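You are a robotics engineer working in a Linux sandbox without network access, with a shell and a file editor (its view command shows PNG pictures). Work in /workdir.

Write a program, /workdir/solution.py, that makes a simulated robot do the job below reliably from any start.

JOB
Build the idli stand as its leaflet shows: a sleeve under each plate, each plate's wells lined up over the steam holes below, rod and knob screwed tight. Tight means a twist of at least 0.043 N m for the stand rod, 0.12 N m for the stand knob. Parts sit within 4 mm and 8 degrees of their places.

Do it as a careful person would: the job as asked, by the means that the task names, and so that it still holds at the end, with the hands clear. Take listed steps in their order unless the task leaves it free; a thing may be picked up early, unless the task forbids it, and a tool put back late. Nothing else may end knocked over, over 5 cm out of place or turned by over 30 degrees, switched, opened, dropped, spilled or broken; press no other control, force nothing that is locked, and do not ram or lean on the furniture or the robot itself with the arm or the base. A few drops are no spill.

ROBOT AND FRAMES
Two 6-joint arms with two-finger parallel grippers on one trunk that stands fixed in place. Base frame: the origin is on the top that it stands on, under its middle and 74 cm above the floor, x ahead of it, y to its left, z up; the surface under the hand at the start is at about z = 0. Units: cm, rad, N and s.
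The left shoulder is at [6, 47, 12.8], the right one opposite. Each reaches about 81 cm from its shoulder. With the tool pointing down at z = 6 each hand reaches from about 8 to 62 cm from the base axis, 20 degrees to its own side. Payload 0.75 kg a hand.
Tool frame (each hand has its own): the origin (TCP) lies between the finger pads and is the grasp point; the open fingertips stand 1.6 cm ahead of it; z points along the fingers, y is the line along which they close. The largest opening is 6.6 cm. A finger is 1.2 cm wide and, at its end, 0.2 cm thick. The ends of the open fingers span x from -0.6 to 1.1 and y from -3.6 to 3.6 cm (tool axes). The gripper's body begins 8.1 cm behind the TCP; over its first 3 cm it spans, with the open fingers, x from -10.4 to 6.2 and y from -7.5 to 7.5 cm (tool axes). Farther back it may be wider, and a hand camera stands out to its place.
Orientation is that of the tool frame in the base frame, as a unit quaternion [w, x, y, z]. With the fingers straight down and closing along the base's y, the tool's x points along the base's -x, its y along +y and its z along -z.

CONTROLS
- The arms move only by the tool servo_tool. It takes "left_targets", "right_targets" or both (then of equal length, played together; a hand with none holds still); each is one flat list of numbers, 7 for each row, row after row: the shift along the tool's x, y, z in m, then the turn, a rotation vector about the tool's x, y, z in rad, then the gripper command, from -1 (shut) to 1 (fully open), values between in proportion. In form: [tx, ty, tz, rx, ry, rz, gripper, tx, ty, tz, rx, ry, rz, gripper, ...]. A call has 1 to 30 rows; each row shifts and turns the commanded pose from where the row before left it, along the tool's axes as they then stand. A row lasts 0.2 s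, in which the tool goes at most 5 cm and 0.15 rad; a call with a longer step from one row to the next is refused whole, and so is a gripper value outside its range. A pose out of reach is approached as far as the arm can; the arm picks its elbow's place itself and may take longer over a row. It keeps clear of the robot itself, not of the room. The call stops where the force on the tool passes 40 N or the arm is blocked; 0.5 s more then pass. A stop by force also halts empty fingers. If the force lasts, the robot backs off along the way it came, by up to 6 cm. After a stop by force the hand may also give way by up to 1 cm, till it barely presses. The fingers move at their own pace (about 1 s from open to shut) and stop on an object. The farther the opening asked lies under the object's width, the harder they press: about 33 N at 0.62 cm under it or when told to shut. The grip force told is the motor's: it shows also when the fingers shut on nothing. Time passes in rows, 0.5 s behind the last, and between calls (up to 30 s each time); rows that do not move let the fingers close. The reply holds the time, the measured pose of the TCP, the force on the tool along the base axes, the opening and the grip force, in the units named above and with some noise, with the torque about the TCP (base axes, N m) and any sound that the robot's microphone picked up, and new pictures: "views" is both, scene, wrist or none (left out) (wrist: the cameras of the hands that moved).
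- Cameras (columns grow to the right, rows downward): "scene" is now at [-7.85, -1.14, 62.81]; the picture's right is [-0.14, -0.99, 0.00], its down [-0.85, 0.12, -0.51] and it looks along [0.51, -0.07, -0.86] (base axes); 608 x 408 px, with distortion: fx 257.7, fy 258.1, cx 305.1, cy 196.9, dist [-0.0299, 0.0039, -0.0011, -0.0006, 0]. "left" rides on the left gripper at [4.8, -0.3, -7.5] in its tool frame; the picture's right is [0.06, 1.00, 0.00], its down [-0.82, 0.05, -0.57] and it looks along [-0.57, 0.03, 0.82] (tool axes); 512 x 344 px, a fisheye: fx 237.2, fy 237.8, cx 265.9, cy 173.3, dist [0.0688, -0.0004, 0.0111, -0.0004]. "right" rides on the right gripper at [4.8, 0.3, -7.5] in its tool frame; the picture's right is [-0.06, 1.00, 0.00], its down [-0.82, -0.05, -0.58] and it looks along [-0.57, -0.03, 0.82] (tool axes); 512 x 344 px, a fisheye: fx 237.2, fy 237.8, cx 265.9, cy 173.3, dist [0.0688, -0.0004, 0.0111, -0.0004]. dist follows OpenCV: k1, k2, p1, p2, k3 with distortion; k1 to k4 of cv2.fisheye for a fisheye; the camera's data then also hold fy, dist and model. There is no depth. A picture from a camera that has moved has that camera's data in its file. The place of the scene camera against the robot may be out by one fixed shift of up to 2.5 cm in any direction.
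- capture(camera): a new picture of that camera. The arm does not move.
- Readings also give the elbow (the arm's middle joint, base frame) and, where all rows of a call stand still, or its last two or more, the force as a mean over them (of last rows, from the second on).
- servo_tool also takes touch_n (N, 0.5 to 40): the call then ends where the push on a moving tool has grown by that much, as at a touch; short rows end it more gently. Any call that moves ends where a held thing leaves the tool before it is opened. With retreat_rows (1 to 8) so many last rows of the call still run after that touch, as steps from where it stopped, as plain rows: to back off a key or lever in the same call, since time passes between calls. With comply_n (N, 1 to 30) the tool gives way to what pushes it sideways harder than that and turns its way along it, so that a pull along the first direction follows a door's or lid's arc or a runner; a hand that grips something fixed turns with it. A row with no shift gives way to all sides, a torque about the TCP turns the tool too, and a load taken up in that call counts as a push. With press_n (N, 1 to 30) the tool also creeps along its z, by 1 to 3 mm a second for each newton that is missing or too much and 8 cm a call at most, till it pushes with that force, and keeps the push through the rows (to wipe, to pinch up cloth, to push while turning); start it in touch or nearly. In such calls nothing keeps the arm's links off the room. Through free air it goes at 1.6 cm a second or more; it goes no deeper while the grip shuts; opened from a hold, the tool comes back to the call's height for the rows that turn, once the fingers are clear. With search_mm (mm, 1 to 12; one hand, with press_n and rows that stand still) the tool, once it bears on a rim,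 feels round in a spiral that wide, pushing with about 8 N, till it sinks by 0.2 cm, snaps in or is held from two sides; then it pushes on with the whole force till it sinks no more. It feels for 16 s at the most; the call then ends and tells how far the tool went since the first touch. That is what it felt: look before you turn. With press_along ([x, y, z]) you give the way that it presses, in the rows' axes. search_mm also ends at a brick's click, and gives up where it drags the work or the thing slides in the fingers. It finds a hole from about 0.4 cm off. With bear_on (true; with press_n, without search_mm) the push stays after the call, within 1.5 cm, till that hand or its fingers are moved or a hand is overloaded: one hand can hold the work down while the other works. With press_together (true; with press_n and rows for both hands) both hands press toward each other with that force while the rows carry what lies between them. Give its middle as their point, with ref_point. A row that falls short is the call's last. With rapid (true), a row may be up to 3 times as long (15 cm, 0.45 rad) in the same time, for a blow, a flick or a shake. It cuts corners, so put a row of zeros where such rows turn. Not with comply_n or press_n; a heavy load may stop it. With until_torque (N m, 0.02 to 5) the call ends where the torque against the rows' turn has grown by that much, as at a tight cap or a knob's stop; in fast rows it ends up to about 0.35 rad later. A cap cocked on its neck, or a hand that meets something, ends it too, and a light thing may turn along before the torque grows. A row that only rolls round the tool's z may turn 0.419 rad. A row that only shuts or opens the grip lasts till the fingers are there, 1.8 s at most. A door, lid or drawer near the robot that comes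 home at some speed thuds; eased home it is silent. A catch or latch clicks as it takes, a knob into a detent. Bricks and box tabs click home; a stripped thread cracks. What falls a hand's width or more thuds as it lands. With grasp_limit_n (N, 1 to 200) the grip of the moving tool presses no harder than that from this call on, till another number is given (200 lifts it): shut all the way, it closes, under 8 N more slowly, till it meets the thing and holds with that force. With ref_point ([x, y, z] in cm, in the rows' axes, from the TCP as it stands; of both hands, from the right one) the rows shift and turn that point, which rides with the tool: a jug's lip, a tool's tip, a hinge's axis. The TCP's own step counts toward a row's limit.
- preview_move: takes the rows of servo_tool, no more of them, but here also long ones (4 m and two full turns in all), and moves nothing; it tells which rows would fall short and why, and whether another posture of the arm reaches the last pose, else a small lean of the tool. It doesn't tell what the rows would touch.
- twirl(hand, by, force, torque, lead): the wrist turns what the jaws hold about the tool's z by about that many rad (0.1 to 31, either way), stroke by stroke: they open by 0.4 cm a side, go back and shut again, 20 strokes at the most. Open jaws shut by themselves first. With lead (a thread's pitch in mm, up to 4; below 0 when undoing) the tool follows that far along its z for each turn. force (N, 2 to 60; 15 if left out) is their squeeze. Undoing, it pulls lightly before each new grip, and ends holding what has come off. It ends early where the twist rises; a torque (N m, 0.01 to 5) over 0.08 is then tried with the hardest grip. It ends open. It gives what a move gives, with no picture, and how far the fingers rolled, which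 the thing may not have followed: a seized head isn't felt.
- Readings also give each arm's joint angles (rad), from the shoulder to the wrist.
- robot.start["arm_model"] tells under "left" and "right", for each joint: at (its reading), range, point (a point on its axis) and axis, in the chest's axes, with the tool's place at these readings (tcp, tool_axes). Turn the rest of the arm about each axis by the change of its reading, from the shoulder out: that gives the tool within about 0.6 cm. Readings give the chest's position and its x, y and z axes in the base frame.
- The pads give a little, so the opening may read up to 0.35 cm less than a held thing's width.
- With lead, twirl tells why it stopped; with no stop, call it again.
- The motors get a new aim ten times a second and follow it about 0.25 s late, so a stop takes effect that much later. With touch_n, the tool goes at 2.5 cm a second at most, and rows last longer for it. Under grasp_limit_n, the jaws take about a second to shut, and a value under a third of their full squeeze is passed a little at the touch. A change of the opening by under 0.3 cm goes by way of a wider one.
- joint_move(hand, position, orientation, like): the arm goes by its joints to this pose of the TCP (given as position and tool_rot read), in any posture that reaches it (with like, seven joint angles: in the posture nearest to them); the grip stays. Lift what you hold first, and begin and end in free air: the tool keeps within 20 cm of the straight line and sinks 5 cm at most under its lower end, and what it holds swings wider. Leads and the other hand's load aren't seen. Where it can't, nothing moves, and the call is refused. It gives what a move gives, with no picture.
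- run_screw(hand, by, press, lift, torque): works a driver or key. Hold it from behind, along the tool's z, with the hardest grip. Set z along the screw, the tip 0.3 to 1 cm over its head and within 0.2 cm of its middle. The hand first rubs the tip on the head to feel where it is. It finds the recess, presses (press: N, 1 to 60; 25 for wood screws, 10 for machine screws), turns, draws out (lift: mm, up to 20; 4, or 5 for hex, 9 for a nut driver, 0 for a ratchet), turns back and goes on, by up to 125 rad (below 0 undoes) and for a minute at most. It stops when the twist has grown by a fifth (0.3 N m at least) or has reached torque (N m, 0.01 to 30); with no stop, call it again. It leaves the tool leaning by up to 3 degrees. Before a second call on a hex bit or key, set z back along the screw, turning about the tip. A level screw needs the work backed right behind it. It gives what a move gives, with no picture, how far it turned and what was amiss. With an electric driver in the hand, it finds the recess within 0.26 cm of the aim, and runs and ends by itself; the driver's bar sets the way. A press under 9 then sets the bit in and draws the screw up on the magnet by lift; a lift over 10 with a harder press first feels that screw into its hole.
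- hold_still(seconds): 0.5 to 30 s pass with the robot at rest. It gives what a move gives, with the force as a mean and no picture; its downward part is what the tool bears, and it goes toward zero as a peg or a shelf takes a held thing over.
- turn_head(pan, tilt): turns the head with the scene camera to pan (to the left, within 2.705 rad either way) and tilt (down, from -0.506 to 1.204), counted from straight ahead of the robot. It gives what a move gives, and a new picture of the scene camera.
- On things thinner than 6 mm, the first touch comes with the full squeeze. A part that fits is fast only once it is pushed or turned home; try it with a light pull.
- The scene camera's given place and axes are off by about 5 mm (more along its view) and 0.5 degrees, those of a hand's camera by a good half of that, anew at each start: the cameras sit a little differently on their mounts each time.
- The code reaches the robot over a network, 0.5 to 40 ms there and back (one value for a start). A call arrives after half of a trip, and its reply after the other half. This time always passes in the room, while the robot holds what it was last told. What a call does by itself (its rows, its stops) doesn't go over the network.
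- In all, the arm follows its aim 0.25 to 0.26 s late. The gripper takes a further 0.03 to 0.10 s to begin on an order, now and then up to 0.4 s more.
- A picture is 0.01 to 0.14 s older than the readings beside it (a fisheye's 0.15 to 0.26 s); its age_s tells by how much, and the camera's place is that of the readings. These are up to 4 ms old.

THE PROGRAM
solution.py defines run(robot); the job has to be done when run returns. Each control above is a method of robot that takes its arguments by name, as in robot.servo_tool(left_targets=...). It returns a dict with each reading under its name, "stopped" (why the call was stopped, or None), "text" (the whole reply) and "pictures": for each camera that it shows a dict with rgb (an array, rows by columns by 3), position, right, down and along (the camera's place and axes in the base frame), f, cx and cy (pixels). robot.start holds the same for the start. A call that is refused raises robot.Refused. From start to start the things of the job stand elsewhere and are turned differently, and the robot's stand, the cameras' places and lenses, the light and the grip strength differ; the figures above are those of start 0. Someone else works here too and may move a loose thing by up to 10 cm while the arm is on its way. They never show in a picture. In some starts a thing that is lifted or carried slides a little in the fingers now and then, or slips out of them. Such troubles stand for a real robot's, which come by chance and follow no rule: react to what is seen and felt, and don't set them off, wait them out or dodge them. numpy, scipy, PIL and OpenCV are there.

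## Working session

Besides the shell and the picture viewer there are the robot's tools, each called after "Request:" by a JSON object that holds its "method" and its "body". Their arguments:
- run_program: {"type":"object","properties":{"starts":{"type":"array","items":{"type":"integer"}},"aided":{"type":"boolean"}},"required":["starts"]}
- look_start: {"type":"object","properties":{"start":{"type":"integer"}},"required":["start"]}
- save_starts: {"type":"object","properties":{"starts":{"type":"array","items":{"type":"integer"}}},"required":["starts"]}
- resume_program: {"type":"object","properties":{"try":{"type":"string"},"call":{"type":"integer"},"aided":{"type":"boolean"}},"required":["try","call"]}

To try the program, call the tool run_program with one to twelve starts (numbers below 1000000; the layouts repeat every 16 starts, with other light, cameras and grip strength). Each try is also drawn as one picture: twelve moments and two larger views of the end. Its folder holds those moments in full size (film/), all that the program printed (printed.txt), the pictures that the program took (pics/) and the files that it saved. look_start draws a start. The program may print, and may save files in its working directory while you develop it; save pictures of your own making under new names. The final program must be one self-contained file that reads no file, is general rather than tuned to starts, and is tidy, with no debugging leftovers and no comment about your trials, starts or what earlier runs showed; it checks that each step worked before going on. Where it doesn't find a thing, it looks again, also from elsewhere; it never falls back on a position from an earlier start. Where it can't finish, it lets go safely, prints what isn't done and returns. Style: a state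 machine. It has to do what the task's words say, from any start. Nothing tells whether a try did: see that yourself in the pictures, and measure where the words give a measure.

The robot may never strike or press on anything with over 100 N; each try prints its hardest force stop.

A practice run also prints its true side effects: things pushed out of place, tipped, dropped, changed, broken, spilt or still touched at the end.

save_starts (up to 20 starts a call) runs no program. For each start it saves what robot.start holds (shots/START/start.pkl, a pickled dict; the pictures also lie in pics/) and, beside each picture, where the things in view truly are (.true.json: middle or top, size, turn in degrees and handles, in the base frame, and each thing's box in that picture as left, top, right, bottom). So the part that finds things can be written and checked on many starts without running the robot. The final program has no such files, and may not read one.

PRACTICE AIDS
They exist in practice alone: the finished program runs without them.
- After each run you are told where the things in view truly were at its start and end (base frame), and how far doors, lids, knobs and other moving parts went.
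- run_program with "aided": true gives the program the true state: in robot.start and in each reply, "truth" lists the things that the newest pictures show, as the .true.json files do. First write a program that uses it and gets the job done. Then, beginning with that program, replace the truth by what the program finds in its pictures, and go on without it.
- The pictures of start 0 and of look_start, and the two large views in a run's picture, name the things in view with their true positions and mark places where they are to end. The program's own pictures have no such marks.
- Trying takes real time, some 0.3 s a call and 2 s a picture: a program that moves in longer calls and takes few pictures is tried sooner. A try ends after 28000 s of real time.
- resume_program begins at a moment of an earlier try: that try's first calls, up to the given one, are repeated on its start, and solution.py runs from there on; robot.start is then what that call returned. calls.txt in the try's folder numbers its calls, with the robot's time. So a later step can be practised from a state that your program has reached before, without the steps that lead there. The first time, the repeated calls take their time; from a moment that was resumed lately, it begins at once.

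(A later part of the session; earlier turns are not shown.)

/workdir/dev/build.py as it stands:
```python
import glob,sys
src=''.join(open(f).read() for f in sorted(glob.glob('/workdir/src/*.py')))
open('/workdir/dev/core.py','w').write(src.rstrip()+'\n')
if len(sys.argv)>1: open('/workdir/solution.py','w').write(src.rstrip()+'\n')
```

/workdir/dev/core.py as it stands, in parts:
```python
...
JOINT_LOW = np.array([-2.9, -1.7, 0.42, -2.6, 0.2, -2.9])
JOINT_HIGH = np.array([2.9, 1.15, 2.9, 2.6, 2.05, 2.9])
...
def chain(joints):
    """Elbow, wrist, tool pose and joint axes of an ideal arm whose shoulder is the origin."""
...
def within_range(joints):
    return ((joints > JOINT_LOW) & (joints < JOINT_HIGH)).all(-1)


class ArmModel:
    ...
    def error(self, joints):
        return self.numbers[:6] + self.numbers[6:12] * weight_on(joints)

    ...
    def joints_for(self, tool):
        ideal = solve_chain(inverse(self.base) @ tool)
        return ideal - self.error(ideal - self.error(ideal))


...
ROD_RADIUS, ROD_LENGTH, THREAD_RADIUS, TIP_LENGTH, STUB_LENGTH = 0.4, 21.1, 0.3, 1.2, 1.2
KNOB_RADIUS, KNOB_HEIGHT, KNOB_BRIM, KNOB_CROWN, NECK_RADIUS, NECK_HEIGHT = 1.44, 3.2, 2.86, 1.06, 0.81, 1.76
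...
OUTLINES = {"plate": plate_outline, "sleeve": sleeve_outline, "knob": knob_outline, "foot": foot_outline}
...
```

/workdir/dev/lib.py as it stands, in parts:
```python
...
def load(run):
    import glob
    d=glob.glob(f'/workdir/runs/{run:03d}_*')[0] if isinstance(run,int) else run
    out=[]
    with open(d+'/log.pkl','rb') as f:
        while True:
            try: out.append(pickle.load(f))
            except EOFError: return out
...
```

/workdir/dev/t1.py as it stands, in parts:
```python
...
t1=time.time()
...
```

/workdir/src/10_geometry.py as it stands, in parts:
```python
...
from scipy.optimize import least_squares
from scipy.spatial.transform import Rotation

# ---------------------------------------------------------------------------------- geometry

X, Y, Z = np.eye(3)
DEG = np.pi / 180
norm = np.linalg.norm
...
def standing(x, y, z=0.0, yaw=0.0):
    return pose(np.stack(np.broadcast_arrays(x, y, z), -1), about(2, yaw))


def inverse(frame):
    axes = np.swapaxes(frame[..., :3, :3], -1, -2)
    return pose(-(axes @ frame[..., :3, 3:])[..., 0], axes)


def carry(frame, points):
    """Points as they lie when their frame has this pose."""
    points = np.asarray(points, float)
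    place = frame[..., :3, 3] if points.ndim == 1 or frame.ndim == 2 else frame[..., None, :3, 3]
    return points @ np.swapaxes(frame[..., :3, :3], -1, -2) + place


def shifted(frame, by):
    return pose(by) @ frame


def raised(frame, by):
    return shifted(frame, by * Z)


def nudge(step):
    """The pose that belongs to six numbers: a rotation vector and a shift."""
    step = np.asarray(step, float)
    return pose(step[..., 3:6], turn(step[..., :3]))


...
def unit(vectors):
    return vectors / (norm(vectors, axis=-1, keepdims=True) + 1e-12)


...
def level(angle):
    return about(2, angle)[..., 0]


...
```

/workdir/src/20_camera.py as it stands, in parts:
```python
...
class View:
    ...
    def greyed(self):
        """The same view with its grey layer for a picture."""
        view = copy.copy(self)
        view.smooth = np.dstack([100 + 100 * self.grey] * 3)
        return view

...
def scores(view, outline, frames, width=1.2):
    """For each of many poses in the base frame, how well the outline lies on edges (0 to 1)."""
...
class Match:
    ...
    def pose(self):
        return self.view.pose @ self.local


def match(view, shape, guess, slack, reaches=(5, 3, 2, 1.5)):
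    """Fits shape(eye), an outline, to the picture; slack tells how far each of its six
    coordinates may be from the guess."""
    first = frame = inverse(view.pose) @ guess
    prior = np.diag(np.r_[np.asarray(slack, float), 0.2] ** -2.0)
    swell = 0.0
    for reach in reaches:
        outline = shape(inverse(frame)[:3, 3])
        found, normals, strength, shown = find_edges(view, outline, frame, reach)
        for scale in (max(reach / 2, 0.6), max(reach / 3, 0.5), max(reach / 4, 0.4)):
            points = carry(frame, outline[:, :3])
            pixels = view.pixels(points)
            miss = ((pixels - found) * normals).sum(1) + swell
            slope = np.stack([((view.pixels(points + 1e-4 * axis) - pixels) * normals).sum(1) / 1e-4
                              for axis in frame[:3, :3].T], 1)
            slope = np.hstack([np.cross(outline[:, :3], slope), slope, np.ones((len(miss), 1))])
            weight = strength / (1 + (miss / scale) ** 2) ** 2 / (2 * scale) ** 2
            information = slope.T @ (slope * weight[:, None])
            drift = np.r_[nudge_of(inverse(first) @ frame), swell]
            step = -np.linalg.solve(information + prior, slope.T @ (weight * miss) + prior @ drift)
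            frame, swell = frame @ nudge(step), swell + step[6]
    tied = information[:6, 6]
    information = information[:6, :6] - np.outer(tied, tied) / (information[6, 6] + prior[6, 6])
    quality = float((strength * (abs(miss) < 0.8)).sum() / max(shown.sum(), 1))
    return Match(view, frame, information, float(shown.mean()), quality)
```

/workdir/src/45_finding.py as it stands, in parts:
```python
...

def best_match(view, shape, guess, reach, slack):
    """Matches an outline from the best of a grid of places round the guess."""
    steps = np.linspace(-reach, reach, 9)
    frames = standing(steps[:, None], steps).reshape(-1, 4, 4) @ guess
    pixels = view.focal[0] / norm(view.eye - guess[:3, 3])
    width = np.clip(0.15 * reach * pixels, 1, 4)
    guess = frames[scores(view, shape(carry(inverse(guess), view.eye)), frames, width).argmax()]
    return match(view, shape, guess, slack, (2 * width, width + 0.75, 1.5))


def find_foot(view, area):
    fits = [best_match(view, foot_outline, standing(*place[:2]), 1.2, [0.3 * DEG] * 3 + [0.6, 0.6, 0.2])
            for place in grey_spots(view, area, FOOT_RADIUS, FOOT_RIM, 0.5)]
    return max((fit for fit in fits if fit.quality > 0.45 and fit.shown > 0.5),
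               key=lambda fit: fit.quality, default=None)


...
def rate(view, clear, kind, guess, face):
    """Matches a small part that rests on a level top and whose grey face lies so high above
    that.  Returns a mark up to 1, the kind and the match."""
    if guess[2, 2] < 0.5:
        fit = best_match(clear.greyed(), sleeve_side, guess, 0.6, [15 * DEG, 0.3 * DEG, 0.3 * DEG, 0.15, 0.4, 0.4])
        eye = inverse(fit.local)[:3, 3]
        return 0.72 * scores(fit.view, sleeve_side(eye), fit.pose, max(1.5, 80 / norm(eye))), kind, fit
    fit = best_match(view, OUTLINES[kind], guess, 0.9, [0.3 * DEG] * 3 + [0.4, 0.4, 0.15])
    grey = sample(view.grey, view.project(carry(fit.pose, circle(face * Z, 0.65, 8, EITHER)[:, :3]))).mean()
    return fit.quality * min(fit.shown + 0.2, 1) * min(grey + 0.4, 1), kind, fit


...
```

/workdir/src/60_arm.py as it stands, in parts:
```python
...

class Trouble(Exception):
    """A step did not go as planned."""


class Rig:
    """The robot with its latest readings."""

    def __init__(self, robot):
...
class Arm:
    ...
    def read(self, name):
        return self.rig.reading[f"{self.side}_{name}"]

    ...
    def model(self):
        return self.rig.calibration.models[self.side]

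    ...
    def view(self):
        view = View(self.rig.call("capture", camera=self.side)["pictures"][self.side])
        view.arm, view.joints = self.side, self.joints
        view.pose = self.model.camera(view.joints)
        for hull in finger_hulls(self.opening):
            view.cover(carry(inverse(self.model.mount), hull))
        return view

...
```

View /workdir/pics/m.png

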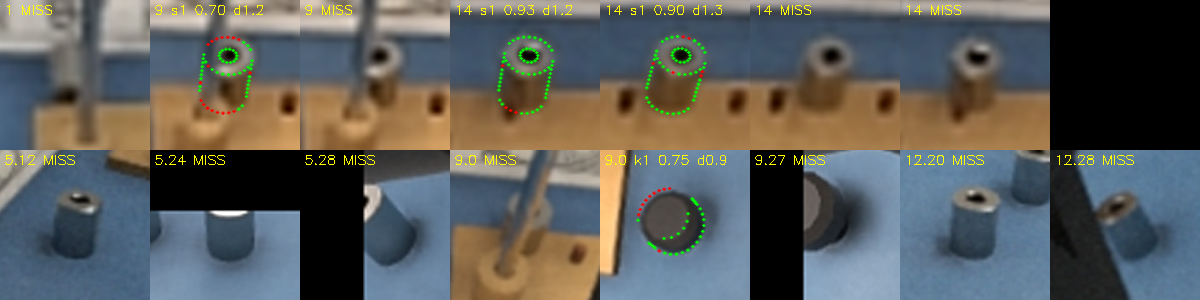

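```bash
cd /workdir
cat > src/55_room.py <<'E'


# ------------------------------------------------------------------------------ keeping clear
# Arms and what they carry are taken as balls: middle (3) and radius.

FINGER_BALLS = [(0.5, 0.1, 1.15, 0.6), (0.4, 0.3, 0.1, 0.9), (0.35, 0.6, -1.5, 1.4),
                (0.3, 1.0, -3.5, 2.0), (0.3, 1.9, -6.2, 2.9)]
PALM_BALLS = ([(x, y, -9.35, 2.2) for x in (-1.3, 1.3) for y in (-6, -3, 0, 3, 6)]
              + [(4.5, 0, -8.7, 2.6), (-5, 0, -12, 3.0), (-7.2, 0, -12, 3.0), (-9.4, 0, -12, 3.2)]
              + [(0, 0, z, 3.8) for z in (-13, -17, -20.5)])
PART_BALLS = {
    "sleeve": [(0, 0, z, 1.25) for z in (0.8, 2.0)],
    "knob": [(0, 0, 0.7, 0.9), (0, 0, 2.3, 1.6)],
    "rod": [(0, 0, z, 0.8) for z in np.linspace(0.7, ROD_LENGTH - 0.7, 15)],
    "plate": [(*radius * level(angle)[:2], 1.2, 1.5) for radius, count in ((5.7, 18), (3, 8), (0, 1))
              for angle in np.arange(count) * 2 * np.pi / count],
    "foot": [(*5 * level(angle)[:2], 0.6, 0.95) for angle in np.arange(20) * np.pi / 10],
}
LEVERS = np.array([50, 50, 40, 20, 22, 12])      # about how far a turn of each joint moves the hand


def hand_balls(opening, load=None):
    """The balls of a hand and its load in the tool's frame, those that may touch the table first."""
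    balls = [(x, side * (opening / 2 + y), z, r) for x, y, z, r in FINGER_BALLS for side in (-1, 1)]
    if load:
        balls = [(*carry(load.pose, ball[:3]), ball[3]) for ball in PART_BALLS[load.kind]] + balls
    return np.array(balls + PALM_BALLS)


def arm_balls(model, joints, balls):
    """The middles and radii of a hand's balls and of those of its forearm, in the base frame."""
    elbow, wrist, tool, _ = chain(joints + model.error(joints))
    forearm = elbow[..., None, :] + np.linspace(0, 0.85, 6)[:, None] * (wrist - elbow)[..., None, :]
    return (carry(model.base, np.concatenate([carry(tool, balls[:, :3]), forearm], -2)),
            np.r_[balls[:, 3], 5, [3.6] * 5])


def sweep(start, end):
    return norm((end - start) * LEVERS, axis=-1)


def strain(joints):
    """Grows toward the ends of the joints' ranges."""
    share = (2 * joints - JOINT_LOW - JOINT_HIGH) / (JOINT_HIGH - JOINT_LOW)
    return 2 * (share ** 6).sum(-1) + 0.15 * joints[..., 3] ** 2


class Room:
    """What one arm, with its fingers so far open and a load posed in its tool's frame, must
    keep clear of: the things, the other arm and the table."""

    def __init__(self, arm, things, opening, load=None):
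        self.model, self.balls = arm.model, hand_balls(opening, load)
        self.low = len(self.balls) - len(PALM_BALLS) - 4
        solids = [(inverse(thing.pose @ pose(solid[:3])), solid[3:]) for thing in things for solid in thing.body]
        self.frames, self.sizes = (np.array(column, np.float32) for column in zip(*solids))
        other = arm.other
        self.other = arm_balls(other.model, other.joints, hand_balls(other.opening, other.load))

    def gaps(self, points):
        """How far points are from the nearest thing."""
        local = np.asarray(points, np.float32) @ self.frames[:, :3, :3].transpose(2, 1, 0).reshape(3, -1)
        out = abs(local.reshape(*local.shape[:-1], 3, -1) + self.frames[:, :3, 3].T) - self.sizes[:, :3].T
        flat = np.hypot(np.maximum(out[..., 0, :], 0), np.maximum(out[..., 1, :], 0)) - self.sizes[:, 3]
        high = out[..., 2, :]
        return (np.hypot(np.maximum(flat, 0), np.maximum(high, 0)) + np.minimum(np.maximum(flat, high), 0)).min(-1)

    def clearance(self, joints, floor=None):
        """The least gap in each posture.  Unless a floor is given, fingers and load may go
        down to the table."""
        middles, radii = arm_balls(self.model, joints, self.balls)
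        over = middles[..., 2] - (floor or 0)
        if floor is None:
            over[..., :self.low] += 3
        beside = (cdist(middles.reshape(-1, 3), self.other[0]) - self.other[1]).min(1).reshape(over.shape) - 1
        return (np.minimum(np.minimum(self.gaps(middles), over), beside) - radii).min(-1)

    def cost(self, tools, least=0.5):
        """How awkward each tool pose is; infinite if it is out of reach or too close to something."""
        joints = self.model.joints_for(tools)
        cost, reached = np.full(joints.shape[:-1], np.inf), within_range(joints)
        if reached.any():
            gap = self.clearance(joints[reached])
            cost[reached] = np.where(gap > least, strain(joints[reached]) + 3 * np.exp(least - gap), np.inf)
        return cost

    def in_sight(self, eyes, point, size):
        """From which eyes nothing hides a thing of this size at the point."""
        near = point + size * unit(eyes - point)
        return self.gaps(np.linspace(near, eyes, 24)).min(0) > 0.2

    def route(self, start, goal, margin):
        """Postures that lead from one to another with a margin, which may shrink toward the ends."""
        floor = KNOB_HEIGHT
        ends = np.array([start, goal])
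        tight = self.clearance(ends, floor)

        def is_free(postures):
            eased = tight[:, None] - 0.15 + 0.12 * np.maximum(sweep(ends[:, None], postures) - 4, 0)
            return self.clearance(postures, floor) >= np.minimum(margin, eased.min(0))

        tools, chance = self.model.tool(ends), np.random.default_rng(0)
        asides = [self.model.joints_for(move) for by in (4, 8, 14)
                  for move in (raised(tools, by), tools @ pose(-by * Z))]
        for spread in (0.25, 0.45, 0.7):
            shares = np.clip(chance.uniform(-0.2, 1.2, (160, 1)), 0, 1)
            nodes = np.vstack(asides + [start + shares * (goal - start) + chance.normal(0, spread, (160, 6))])
            nodes = nodes[within_range(nodes)]
            nodes = np.vstack([ends, nodes[is_free(nodes)]])
            lengths, checked = sweep(nodes[:, None], nodes) + 12, set()
            for _ in range(250):
                before = dijkstra(lengths, indices=1, return_predecessors=True)[1]
                way = [0]
                while before[way[-1]] >= 0:
                    way.append(before[way[-1]])
                if len(way) == 1:
                    break
                for i, j in zip(way, way[1:]):
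                    if (i, j) not in checked and not is_free(
                            np.linspace(nodes[i], nodes[j], int(lengths[i, j] / 1.5))).all():
                        lengths[i, j] = lengths[j, i] = 0
                        break
                    checked.add((i, j))
                else:
                    return nodes[way[1:]]
        raise Trouble("there is no free way")
E
python3 - <<'E'
p='/workdir/src/10_geometry.py'; s=open(p).read()
s=s.replace("from scipy.spatial.transform import Rotation","from scipy.sparse.csgraph import dijkstra\nfrom scipy.spatial.distance import cdist\nfrom scipy.spatial.transform import Rotation")
s=s.replace('''def raised(frame, by):
    return shifted(frame, by * Z)''','''def raised(frame, by):
    return shifted(frame, np.multiply.outer(by, Z))''')
s=s.replace('''# ---------------------------------------------------------------------------------- geometry
''','''
class Trouble(Exception):
    """A step did not go as planned."""


# ---------------------------------------------------------------------------------- geometry
''')
open(p,'w').write(s)

p='/workdir/src/45_finding.py'; s=open(p).read()
a=s.index('def best_match'); b=s.index('def find_foot')
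s=s[:a]+s[b:]
s=s.replace("best_match(view, foot_outline, standing(*place[:2]), 1.2, [0.3 * DEG] * 3 + [0.6, 0.6, 0.2])","seek(view, foot_outline, standing(*place[:2]), upright_within(0.7, 0.2))")
s=s.replace("best_match(clear.greyed(), sleeve_side, guess, 0.6, [15 * DEG, 0.3 * DEG, 0.3 * DEG, 0.15, 0.4, 0.4])","seek(clear.greyed(), sleeve_side, guess, [10 * DEG, 0.3 * DEG, 0.3 * DEG, 0.15, 0.35, 0.35])")
s=s.replace("best_match(view, OUTLINES[kind], guess, 0.9, [0.3 * DEG] * 3 + [0.4, 0.4, 0.15])","seek(view, OUTLINES[kind], guess, upright_within(0.45, 0.15))")
open(p,'w').write(s)

p='/workdir/src/20_camera.py'; s=open(p).read()
s+='''

SCATTER = np.vstack([np.zeros(6), 2 * qmc.Halton(6, scramble=False).random(160)[1:] - 1])


def seek(view, shape, guess, slack):
    """Matches a shape from the best of many poses up to twice the slack away from the guess."""
    eye = carry(inverse(guess), view.eye)
    outline, slack, best = shape(eye), np.asarray(slack, float), guess
    blur = max(slack[3:].max(), slack[:2].max() * norm(outline[:, :3], axis=1).mean()) * view.focal[0] / norm(eye)
    for scale in (2, 0.7):
        frames = best @ nudge(scale * slack * SCATTER)
        width = np.clip(0.15 * scale * blur, 1, 5)
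        best = frames[scores(view, outline, frames, width).argmax()]
    return match(view, shape, guess, slack, (2.5 * width, width + 1, 1.5, 1.5), best)


def upright_within(shift, rise, yaw=0.3 * DEG):
    return [0.3 * DEG, 0.3 * DEG, yaw, shift, shift, rise]
'''
s=s.replace('''def match(view, shape, guess, slack, reaches=(5, 3, 2, 1.5)):''','''def match(view, shape, guess, slack, reaches=(5, 3, 2, 1.5), start=None):''')
s=s.replace('''    first = frame = inverse(view.pose) @ guess
''','''    first, frame = inverse(view.pose) @ np.array([guess, guess if start is None else start])
''')
open(p,'w').write(s)
p='/workdir/src/10_geometry.py'; s=open(p).read()
s=s.replace("from scipy.spatial.transform import Rotation\n","from scipy.spatial.transform import Rotation\nfrom scipy.stats import qmc\n")
open(p,'w').write(s)
p='/workdir/src/60_arm.py'; s=open(p).read()
s=s.replace('''class Trouble(Exception):
    """A step did not go as planned."""


''','')
open(p,'w').write(s)
E
python3 dev/build.py; cd dev && OMP_NUM_THREADS=1 python3 t1.py s && OMP_NUM_THREADS=1 python3 t1.py h
```

```text
(np.float64(-4.5), np.float64(72.5), np.float64(-72.5), np.float64(57.5)) 109 marks [0.69 0.77 0.84 0.89] d [0.06 0.12 0.19] bad 2 [0.81 0.88 0.92 0.93] 30.434878826141357 5
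(np.float64(-4.5), np.float64(72.5), np.float64(-72.5), np.float64(57.5)) 91 marks [0.63 0.67 0.72 0.82] d [0.13 0.28 0.82] bad 2 [0.81 0.82 0.82 0.82] 35.73995804786682 9
```

```bash
cd /workdir && ls src dev && wc -l src/*.py
```

```text
dev:
__pycache__
build.py
core.py
crop.py
dims.py
ex.py
fing.py
fing2.py
fit0.py
fit1.py
fit2.py
fr1.py
fric.py
hv.py
k2.py
kin.py
lag.py
lag2.py
lag3.py
lib.py
mont.py
ov.py
planv.py
side.py
state_cal0.pkl
state_pl1.pkl
state_pl2.pkl
state_pl3.pkl
state_pl4.pkl
state_rod1.pkl
state_rod2.pkl
state_rod3.pkl
state_rod4.pkl
state_sl1.pkl
surv.py
t1.py
t2.py
tcal.py

src:
10_geometry.py
20_camera.py
30_model.py
40_parts.py
42_things.py
45_finding.py
50_calibration.py
55_room.py
60_arm.py
  123 src/10_geometry.py
  245 src/20_camera.py
   83 src/30_model.py
  121 src/40_parts.py
   53 src/42_things.py
  154 src/45_finding.py
   82 src/50_calibration.py
  126 src/55_room.py
  131 src/60_arm.py
 1118 total
```

```bash
cd /workdir && cat src/10_geometry.py src/20_camera.py
```

```text
"""Builds the idli stand: foot, rod, six times a sleeve and a plate, then the knob.

The readings of the arms are off by several degrees, so the program first fits a model of both
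arms and all cameras to its pictures of the plates.  A state machine then takes the parts one by
one: it looks, grips, measures the part in the fingers against its place, fits it and checks it.
Lengths are in cm and angles in rad; a pose is a 4 x 4 matrix.
"""
import copy
import itertools
from dataclasses import dataclass

import cv2
import numpy as np
from scipy.ndimage import map_coordinates
from scipy.optimize import least_squares
from scipy.sparse.csgraph import dijkstra
from scipy.spatial.distance import cdist
from scipy.spatial.transform import Rotation
from scipy.stats import qmc


class Trouble(Exception):
    """A step did not go as planned."""


# ---------------------------------------------------------------------------------- geometry

X, Y, Z = np.eye(3)
DEG = np.pi / 180
norm = np.linalg.norm


def turn(vector):
    return Rotation.from_rotvec(vector).as_matrix()


def turn_of(matrix):
    return Rotation.from_matrix(matrix).as_rotvec()


def about(axis, angle):
    """Rotation matrices about the axis numbered 0, 1 or 2."""
    angle = np.asarray(angle, float)
    i, j = (axis + 1) % 3, (axis + 2) % 3
    out = np.zeros(angle.shape + (3, 3))
    out[..., axis, axis] = 1
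    out[..., i, i] = out[..., j, j] = np.cos(angle)
    out[..., j, i] = np.sin(angle)
    out[..., i, j] = -out[..., j, i]
    return out


def pose(place=(0, 0, 0), axes=np.eye(3)):
    place, axes = np.asarray(place, float), np.asarray(axes, float)
    out = np.zeros(np.broadcast_shapes(place.shape[:-1], axes.shape[:-2]) + (4, 4))
    out[..., :3, :3], out[..., :3, 3], out[..., 3, 3] = axes, place, 1
    return out


def standing(x, y, z=0.0, yaw=0.0):
    return pose(np.stack(np.broadcast_arrays(x, y, z), -1), about(2, yaw))


def inverse(frame):
    axes = np.swapaxes(frame[..., :3, :3], -1, -2)
    return pose(-(axes @ frame[..., :3, 3:])[..., 0], axes)


def carry(frame, points):
    """Points as they lie when their frame has this pose."""
    points = np.asarray(points, float)
    place = frame[..., :3, 3] if points.ndim == 1 or frame.ndim == 2 else frame[..., None, :3, 3]
    return points @ np.swapaxes(frame[..., :3, :3], -1, -2) + place


def shifted(frame, by):
    return pose(by) @ frame


def raised(frame, by):
    return shifted(frame, np.multiply.outer(by, Z))


def nudge(step):
    """The pose that belongs to six numbers: a rotation vector and a shift."""
    step = np.asarray(step, float)
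    return pose(step[..., 3:6], turn(step[..., :3]))


def nudge_of(frame):
    return np.concatenate([turn_of(frame[..., :3, :3]), frame[..., :3, 3]], -1)


def unit(vectors):
    return vectors / (norm(vectors, axis=-1, keepdims=True) + 1e-12)


def wrap(angle, period=2 * np.pi):
    return (angle + period / 2) % period - period / 2


def heading(vector):
    return np.arctan2(vector[..., 1], vector[..., 0])


def level(angle):
    return about(2, angle)[..., 0]


def angle_between(a, b):
    return np.arctan2(norm(np.cross(a, b)), np.dot(a, b))


def swing(start, end):
    """The shortest rotation that takes one direction to another."""
    return turn(unit(np.cross(start, end)) * angle_between(start, end))


def apart(a, b):
    """Distance on the table."""
    return float(np.hypot(a[0] - b[0], a[1] - b[1]))


# ---------------------------------------------------------------------------------- pictures

class View:
    """A picture with its lens and the pose of its camera.  Its layers blue, wood and grey tell
    how much each pixel looks like the table, like the holder and like metal, plastic or paper."""

    def __init__(self, picture):
        self.rgb = np.asarray(picture["rgb"], np.float32)
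        self.smooth = cv2.GaussianBlur(self.rgb, (0, 0), 0.7)
        tint = np.log((self.smooth[..., 2] + 12) / (self.smooth[..., 0] + 12))
        tint -= np.median(np.r_[tint[tint > 0.22], np.full(3000, 0.45)])
        self.blue, self.wood = np.interp(tint, [-0.36, -0.1], [0, 1]), np.interp(tint, [-1.0, -0.68], [1, 0])
        seam = np.minimum(*[cv2.dilate(layer, np.ones((5, 5))) for layer in (self.blue, self.wood)])
        self.grey = (1 - self.blue - self.wood) * (1 - seam)
        self.focal = np.array([picture["f"], picture.get("fy", picture["f"])])
        self.middle = np.array([picture["cx"], picture["cy"]])
        self.lens = np.array(picture.get("dist", np.zeros(5)), float)
        self.fisheye = picture.get("model") == "fisheye"
        axes = np.array([picture["right"], picture["down"], picture["along"]], float).T
        self.told = self.pose = pose(picture["position"], turn(turn_of(axes)))
        self.free = np.zeros(self.rgb.shape[:2], np.uint8)
        self.free[2:-2, 2:-2] = 1
        self.arm = self.joints = None

    @property
    def eye(self):
        return self.pose[:3, 3]

    def pixels(self, points):
        """Where points given in the camera's frame show."""
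        k = self.lens
        if self.fisheye:
            off = np.hypot(points[..., 0], points[..., 1]) + 1e-9
            angle = np.minimum(np.arctan2(off, points[..., 2]), 1.7)
            bent = angle * np.polyval([k[3], k[2], k[1], k[0], 1], angle * angle)
            return points[..., :2] * (bent / off)[..., None] * self.focal + self.middle
        x, y = (np.clip(points[..., i] / np.maximum(points[..., 2], 1e-3), -3, 3) for i in (0, 1))
        r2 = x * x + y * y
        radial = np.polyval([k[4], k[1], k[0], 1], r2)
        flat = np.stack([x * radial + 2 * k[2] * x * y + k[3] * (r2 + 2 * x * x),
                         y * radial + 2 * k[3] * x * y + k[2] * (r2 + 2 * y * y)], -1)
        return flat * self.focal + self.middle

    def project(self, points):
        return self.pixels(carry(inverse(self.pose), points))

    def shows(self, pixels):
        """Which pixels lie in the picture and are not covered."""
        height, width = self.free.shape
        column = np.clip(np.rint(pixels[..., 0]), 0, width - 1).astype(int)
        row = np.clip(np.rint(pixels[..., 1]), 0, height - 1).astype(int)
        return self.free[row, column] > 0

    def cover(self, points, margin=3):
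        """Marks what lies behind a convex body, given by points in the camera's frame."""
        hull = cv2.convexHull(np.rint(self.pixels(points)).astype(np.int32))
        cv2.fillConvexPoly(self.free, hull, 0)
        cv2.polylines(self.free, [hull], True, 0, 2 * margin)

    def without(self, things):
        """The same view with what these things take up left out."""
        view = copy.copy(self)
        view.free = self.free.copy()
        for thing in things:
            for solid in thing.body:
                points = carry(inverse(self.pose) @ thing.pose, surface(solid))
                points = points[points[:, 2] > 0.25 * norm(points, axis=1)]
                if len(points):
                    view.cover(points, 1)
        return view

    def greyed(self):
        """The same view with its grey layer for a picture."""
        view = copy.copy(self)
        view.smooth = np.dstack([100 + 100 * self.grey] * 3)
        return view

    def colours(self, pixels):
        return np.stack([sample(self.smooth[..., c], pixels) for c in range(3)], -1)

    def plan(self, layer, xs, ys, height):
        """A layer of the picture as seen from above a level plane, and which of its points show."""
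        pixels = self.project(np.stack(np.broadcast_arrays(xs[:, None], ys[None, :], height), -1))
        return sample(layer, pixels), self.shows(pixels)


def sample(layer, pixels):
    return map_coordinates(layer, [pixels[..., 1], pixels[..., 0]], order=1, mode="nearest")


# An outline is an array with a row for each point of an edge: its place (3), the way along the
# edge (3), the way out of the shape (3), and whether the inside is brighter, darker or either.
BRIGHT, DARK, EITHER = 1, -1, 0


def edge(points, along, outward, shade):
    points = np.asarray(points, float)
    return np.hstack([points, np.broadcast_to(along, points.shape),
                      np.broadcast_to(outward, points.shape), np.full((len(points), 1), shade)])


def circle(middle, radius, count, shade, start=0.0, span=2 * np.pi):
    angle = start + (np.arange(count) + 0.5) * span / count
    outward = np.stack([np.cos(angle), np.sin(angle), 0 * angle], 1)
    return edge(np.asarray(middle) + radius * outward, np.cross(Z, outward), outward, shade)


def line(start, end, outward, count, shade):
    return edge(np.linspace(start, end, count), unit(np.subtract(end, start)), outward, shade)


def limbs(eye, radius, low, high, count, shade):
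    """The two sides of a cylinder about z, as seen from the eye."""
    spread = np.arccos(min(radius / max(np.hypot(eye[0], eye[1]), 1e-6), 0.9))
    sides = [level(heading(eye) + sign * spread) for sign in (-1, 1)]
    return np.vstack([line(radius * s + low * Z, radius * s + high * Z, s, count, shade)
                      for s in sides])


def near_arc(eye, height, radius, count, shade, span=2.4):
    return circle(height * Z, radius, count, shade, heading(eye) - span / 2, span)


def far_arc(eye, height, radius, count, shade, span=2.4):
    return near_arc(-eye, height, radius, count, shade, span)


def barrel(eye, radius, low, high, count, shade):
    """The silhouette of a cylinder about z."""
    top = (far_arc if eye[2] > high else near_arc)(eye, high, radius, count, shade)
    bottom = (far_arc if eye[2] < low else near_arc)(eye, low, radius, count, shade)
    top[:, 8], bottom[:, 8] = 1, -1
    return np.vstack([limbs(eye, radius, low + 0.1, high - 0.1, count, shade), top, bottom])


def behind(eye, outline, height, radius):
    """Which points of an outline are seen through a level disc about z."""
    points = outline[:, :3]
    share = (height - points[:, 2:]) / (eye[2] - points[:, 2:] + 1e-9)
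    return (norm((points + share * (eye - points))[:, :2], axis=1) < radius) & (abs(share[:, 0] - 0.5) < 0.5)


def trace(view, outline, frames):
    """The pixels of an outline, and their outward normals, for poses in the camera's frame."""
    axes = np.swapaxes(frames[..., :3, :3], -1, -2)
    points = outline[:, :3] @ axes + frames[..., None, :3, 3]
    pixels = view.pixels(points)
    along = view.pixels(points + 0.01 * outline[:, 3:6] @ axes) - pixels
    outward = view.pixels(points + 0.01 * outline[:, 6:9] @ axes) - pixels
    normals = unit(np.stack([along[..., 1], -along[..., 0]], -1))
    return pixels, normals * np.sign((normals * outward).sum(-1, keepdims=True))


def contrast(inside, outside, shade):
    """How strong an edge of the expected kind lies between two colours."""
    step = (inside - outside) / (0.5 * (inside + outside).mean(-1, keepdims=True) + 40)
    return np.where(shade == EITHER, norm(step, axis=-1) / np.sqrt(3),
                    shade * (step @ [0.5, 0.4, 0.1]))


def scores(view, outline, frames, width=1.2):
    """For each of many poses in the base frame, how well the outline lies on edges (0 to 1)."""
    pixels, normals = trace(view, outline, inverse(view.pose) @ frames)
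    strength = contrast(view.colours(pixels - width * normals),
                        view.colours(pixels + width * normals), outline[:, 9])
    shown = view.shows(pixels)
    total = (np.tanh(strength / 0.2) * shown).sum(-1)
    return total / np.maximum(shown.sum(-1), 0.6 * len(outline))


def find_edges(view, outline, frame, reach):
    """Looks across each point of the outline for the edge, up to so many pixels away."""
    pixels, normals = trace(view, outline, frame)
    steps = np.arange(-reach - 1.25, reach + 1.26, 0.25)
    colours = view.colours(pixels[:, None] + steps[:, None] * normals[:, None])
    strength = contrast(colours[:, :-6], colours[:, 6:], outline[:, 9:])
    steps, rows = steps[3:-3], np.arange(len(outline))
    peak = (strength[:, 1:-1] > strength[:, :-2]) & (strength[:, 1:-1] >= strength[:, 2:])
    liking = np.sqrt(np.maximum(strength[:, 1:-1], 0)) * np.exp(-0.5 * (steps[1:-1] / reach) ** 2)
    best = (liking * peak).argmax(1) + 1
    before, top, after = (strength[rows, best + i] for i in (-1, 0, 1))
    offset = steps[best] + 0.125 * np.clip((before - after) / (before - 2 * top + after - 1e-9), -1, 1)
    found = pixels + offset[:, None] * normals
    weight = np.clip((top - 0.025) / 0.08, 0, 1) * peak[rows, best - 1] * view.shows(found)
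    return found, normals, weight, view.shows(pixels)


@dataclass
class Match:
    """A shape fitted to a picture."""
    view: View
    local: np.ndarray        # its pose in the camera's frame
    weight: np.ndarray       # information on a nudge of that pose
    shown: float             # share of the outline that is in sight
    quality: float           # share of that which lies on an edge

    @property
    def pose(self):
        return self.view.pose @ self.local


def match(view, shape, guess, slack, reaches=(5, 3, 2, 1.5), start=None):
    """Fits shape(eye), an outline, to the picture; slack tells how far each of its six
    coordinates may be from the guess."""
    first, frame = inverse(view.pose) @ np.array([guess, guess if start is None else start])
    prior = np.diag(np.r_[np.asarray(slack, float), 0.2] ** -2.0)
    swell = 0.0
    for reach in reaches:
        outline = shape(inverse(frame)[:3, 3])
        found, normals, strength, shown = find_edges(view, outline, frame, reach)
        for scale in (max(reach / 2, 0.6), max(reach / 3, 0.5), max(reach / 4, 0.4)):
            points = carry(frame, outline[:, :3])
            pixels = view.pixels(points)
            miss = ((pixels - found) * normals).sum(1) + swell
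            slope = np.stack([((view.pixels(points + 1e-4 * axis) - pixels) * normals).sum(1) / 1e-4
                              for axis in frame[:3, :3].T], 1)
            slope = np.hstack([np.cross(outline[:, :3], slope), slope, np.ones((len(miss), 1))])
            weight = strength / (1 + (miss / scale) ** 2) ** 2 / (2 * scale) ** 2
            information = slope.T @ (slope * weight[:, None])
            drift = np.r_[nudge_of(inverse(first) @ frame), swell]
            step = -np.linalg.solve(information + prior, slope.T @ (weight * miss) + prior @ drift)
            frame, swell = frame @ nudge(step), swell + step[6]
    tied = information[:6, 6]
    information = information[:6, :6] - np.outer(tied, tied) / (information[6, 6] + prior[6, 6])
    quality = float((strength * (abs(miss) < 0.8)).sum() / max(shown.sum(), 1))
    return Match(view, frame, information, float(shown.mean()), quality)


SCATTER = np.vstack([np.zeros(6), 2 * qmc.Halton(6, scramble=False).random(160)[1:] - 1])


def seek(view, shape, guess, slack):
    """Matches a shape from the best of many poses up to twice the slack away from the guess."""
    eye = carry(inverse(guess), view.eye)
    outline, slack, best = shape(eye), np.asarray(slack, float), guess
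    blur = max(slack[3:].max(), slack[:2].max() * norm(outline[:, :3], axis=1).mean()) * view.focal[0] / norm(eye)
    for scale in (2, 0.7):
        frames = best @ nudge(scale * slack * SCATTER)
        width = np.clip(0.15 * scale * blur, 1, 5)
        best = frames[scores(view, outline, frames, width).argmax()]
    return match(view, shape, guess, slack, (2.5 * width, width + 1, 1.5, 1.5), best)


def upright_within(shift, rise, yaw=0.3 * DEG):
    return [0.3 * DEG, 0.3 * DEG, yaw, shift, shift, rise]
```

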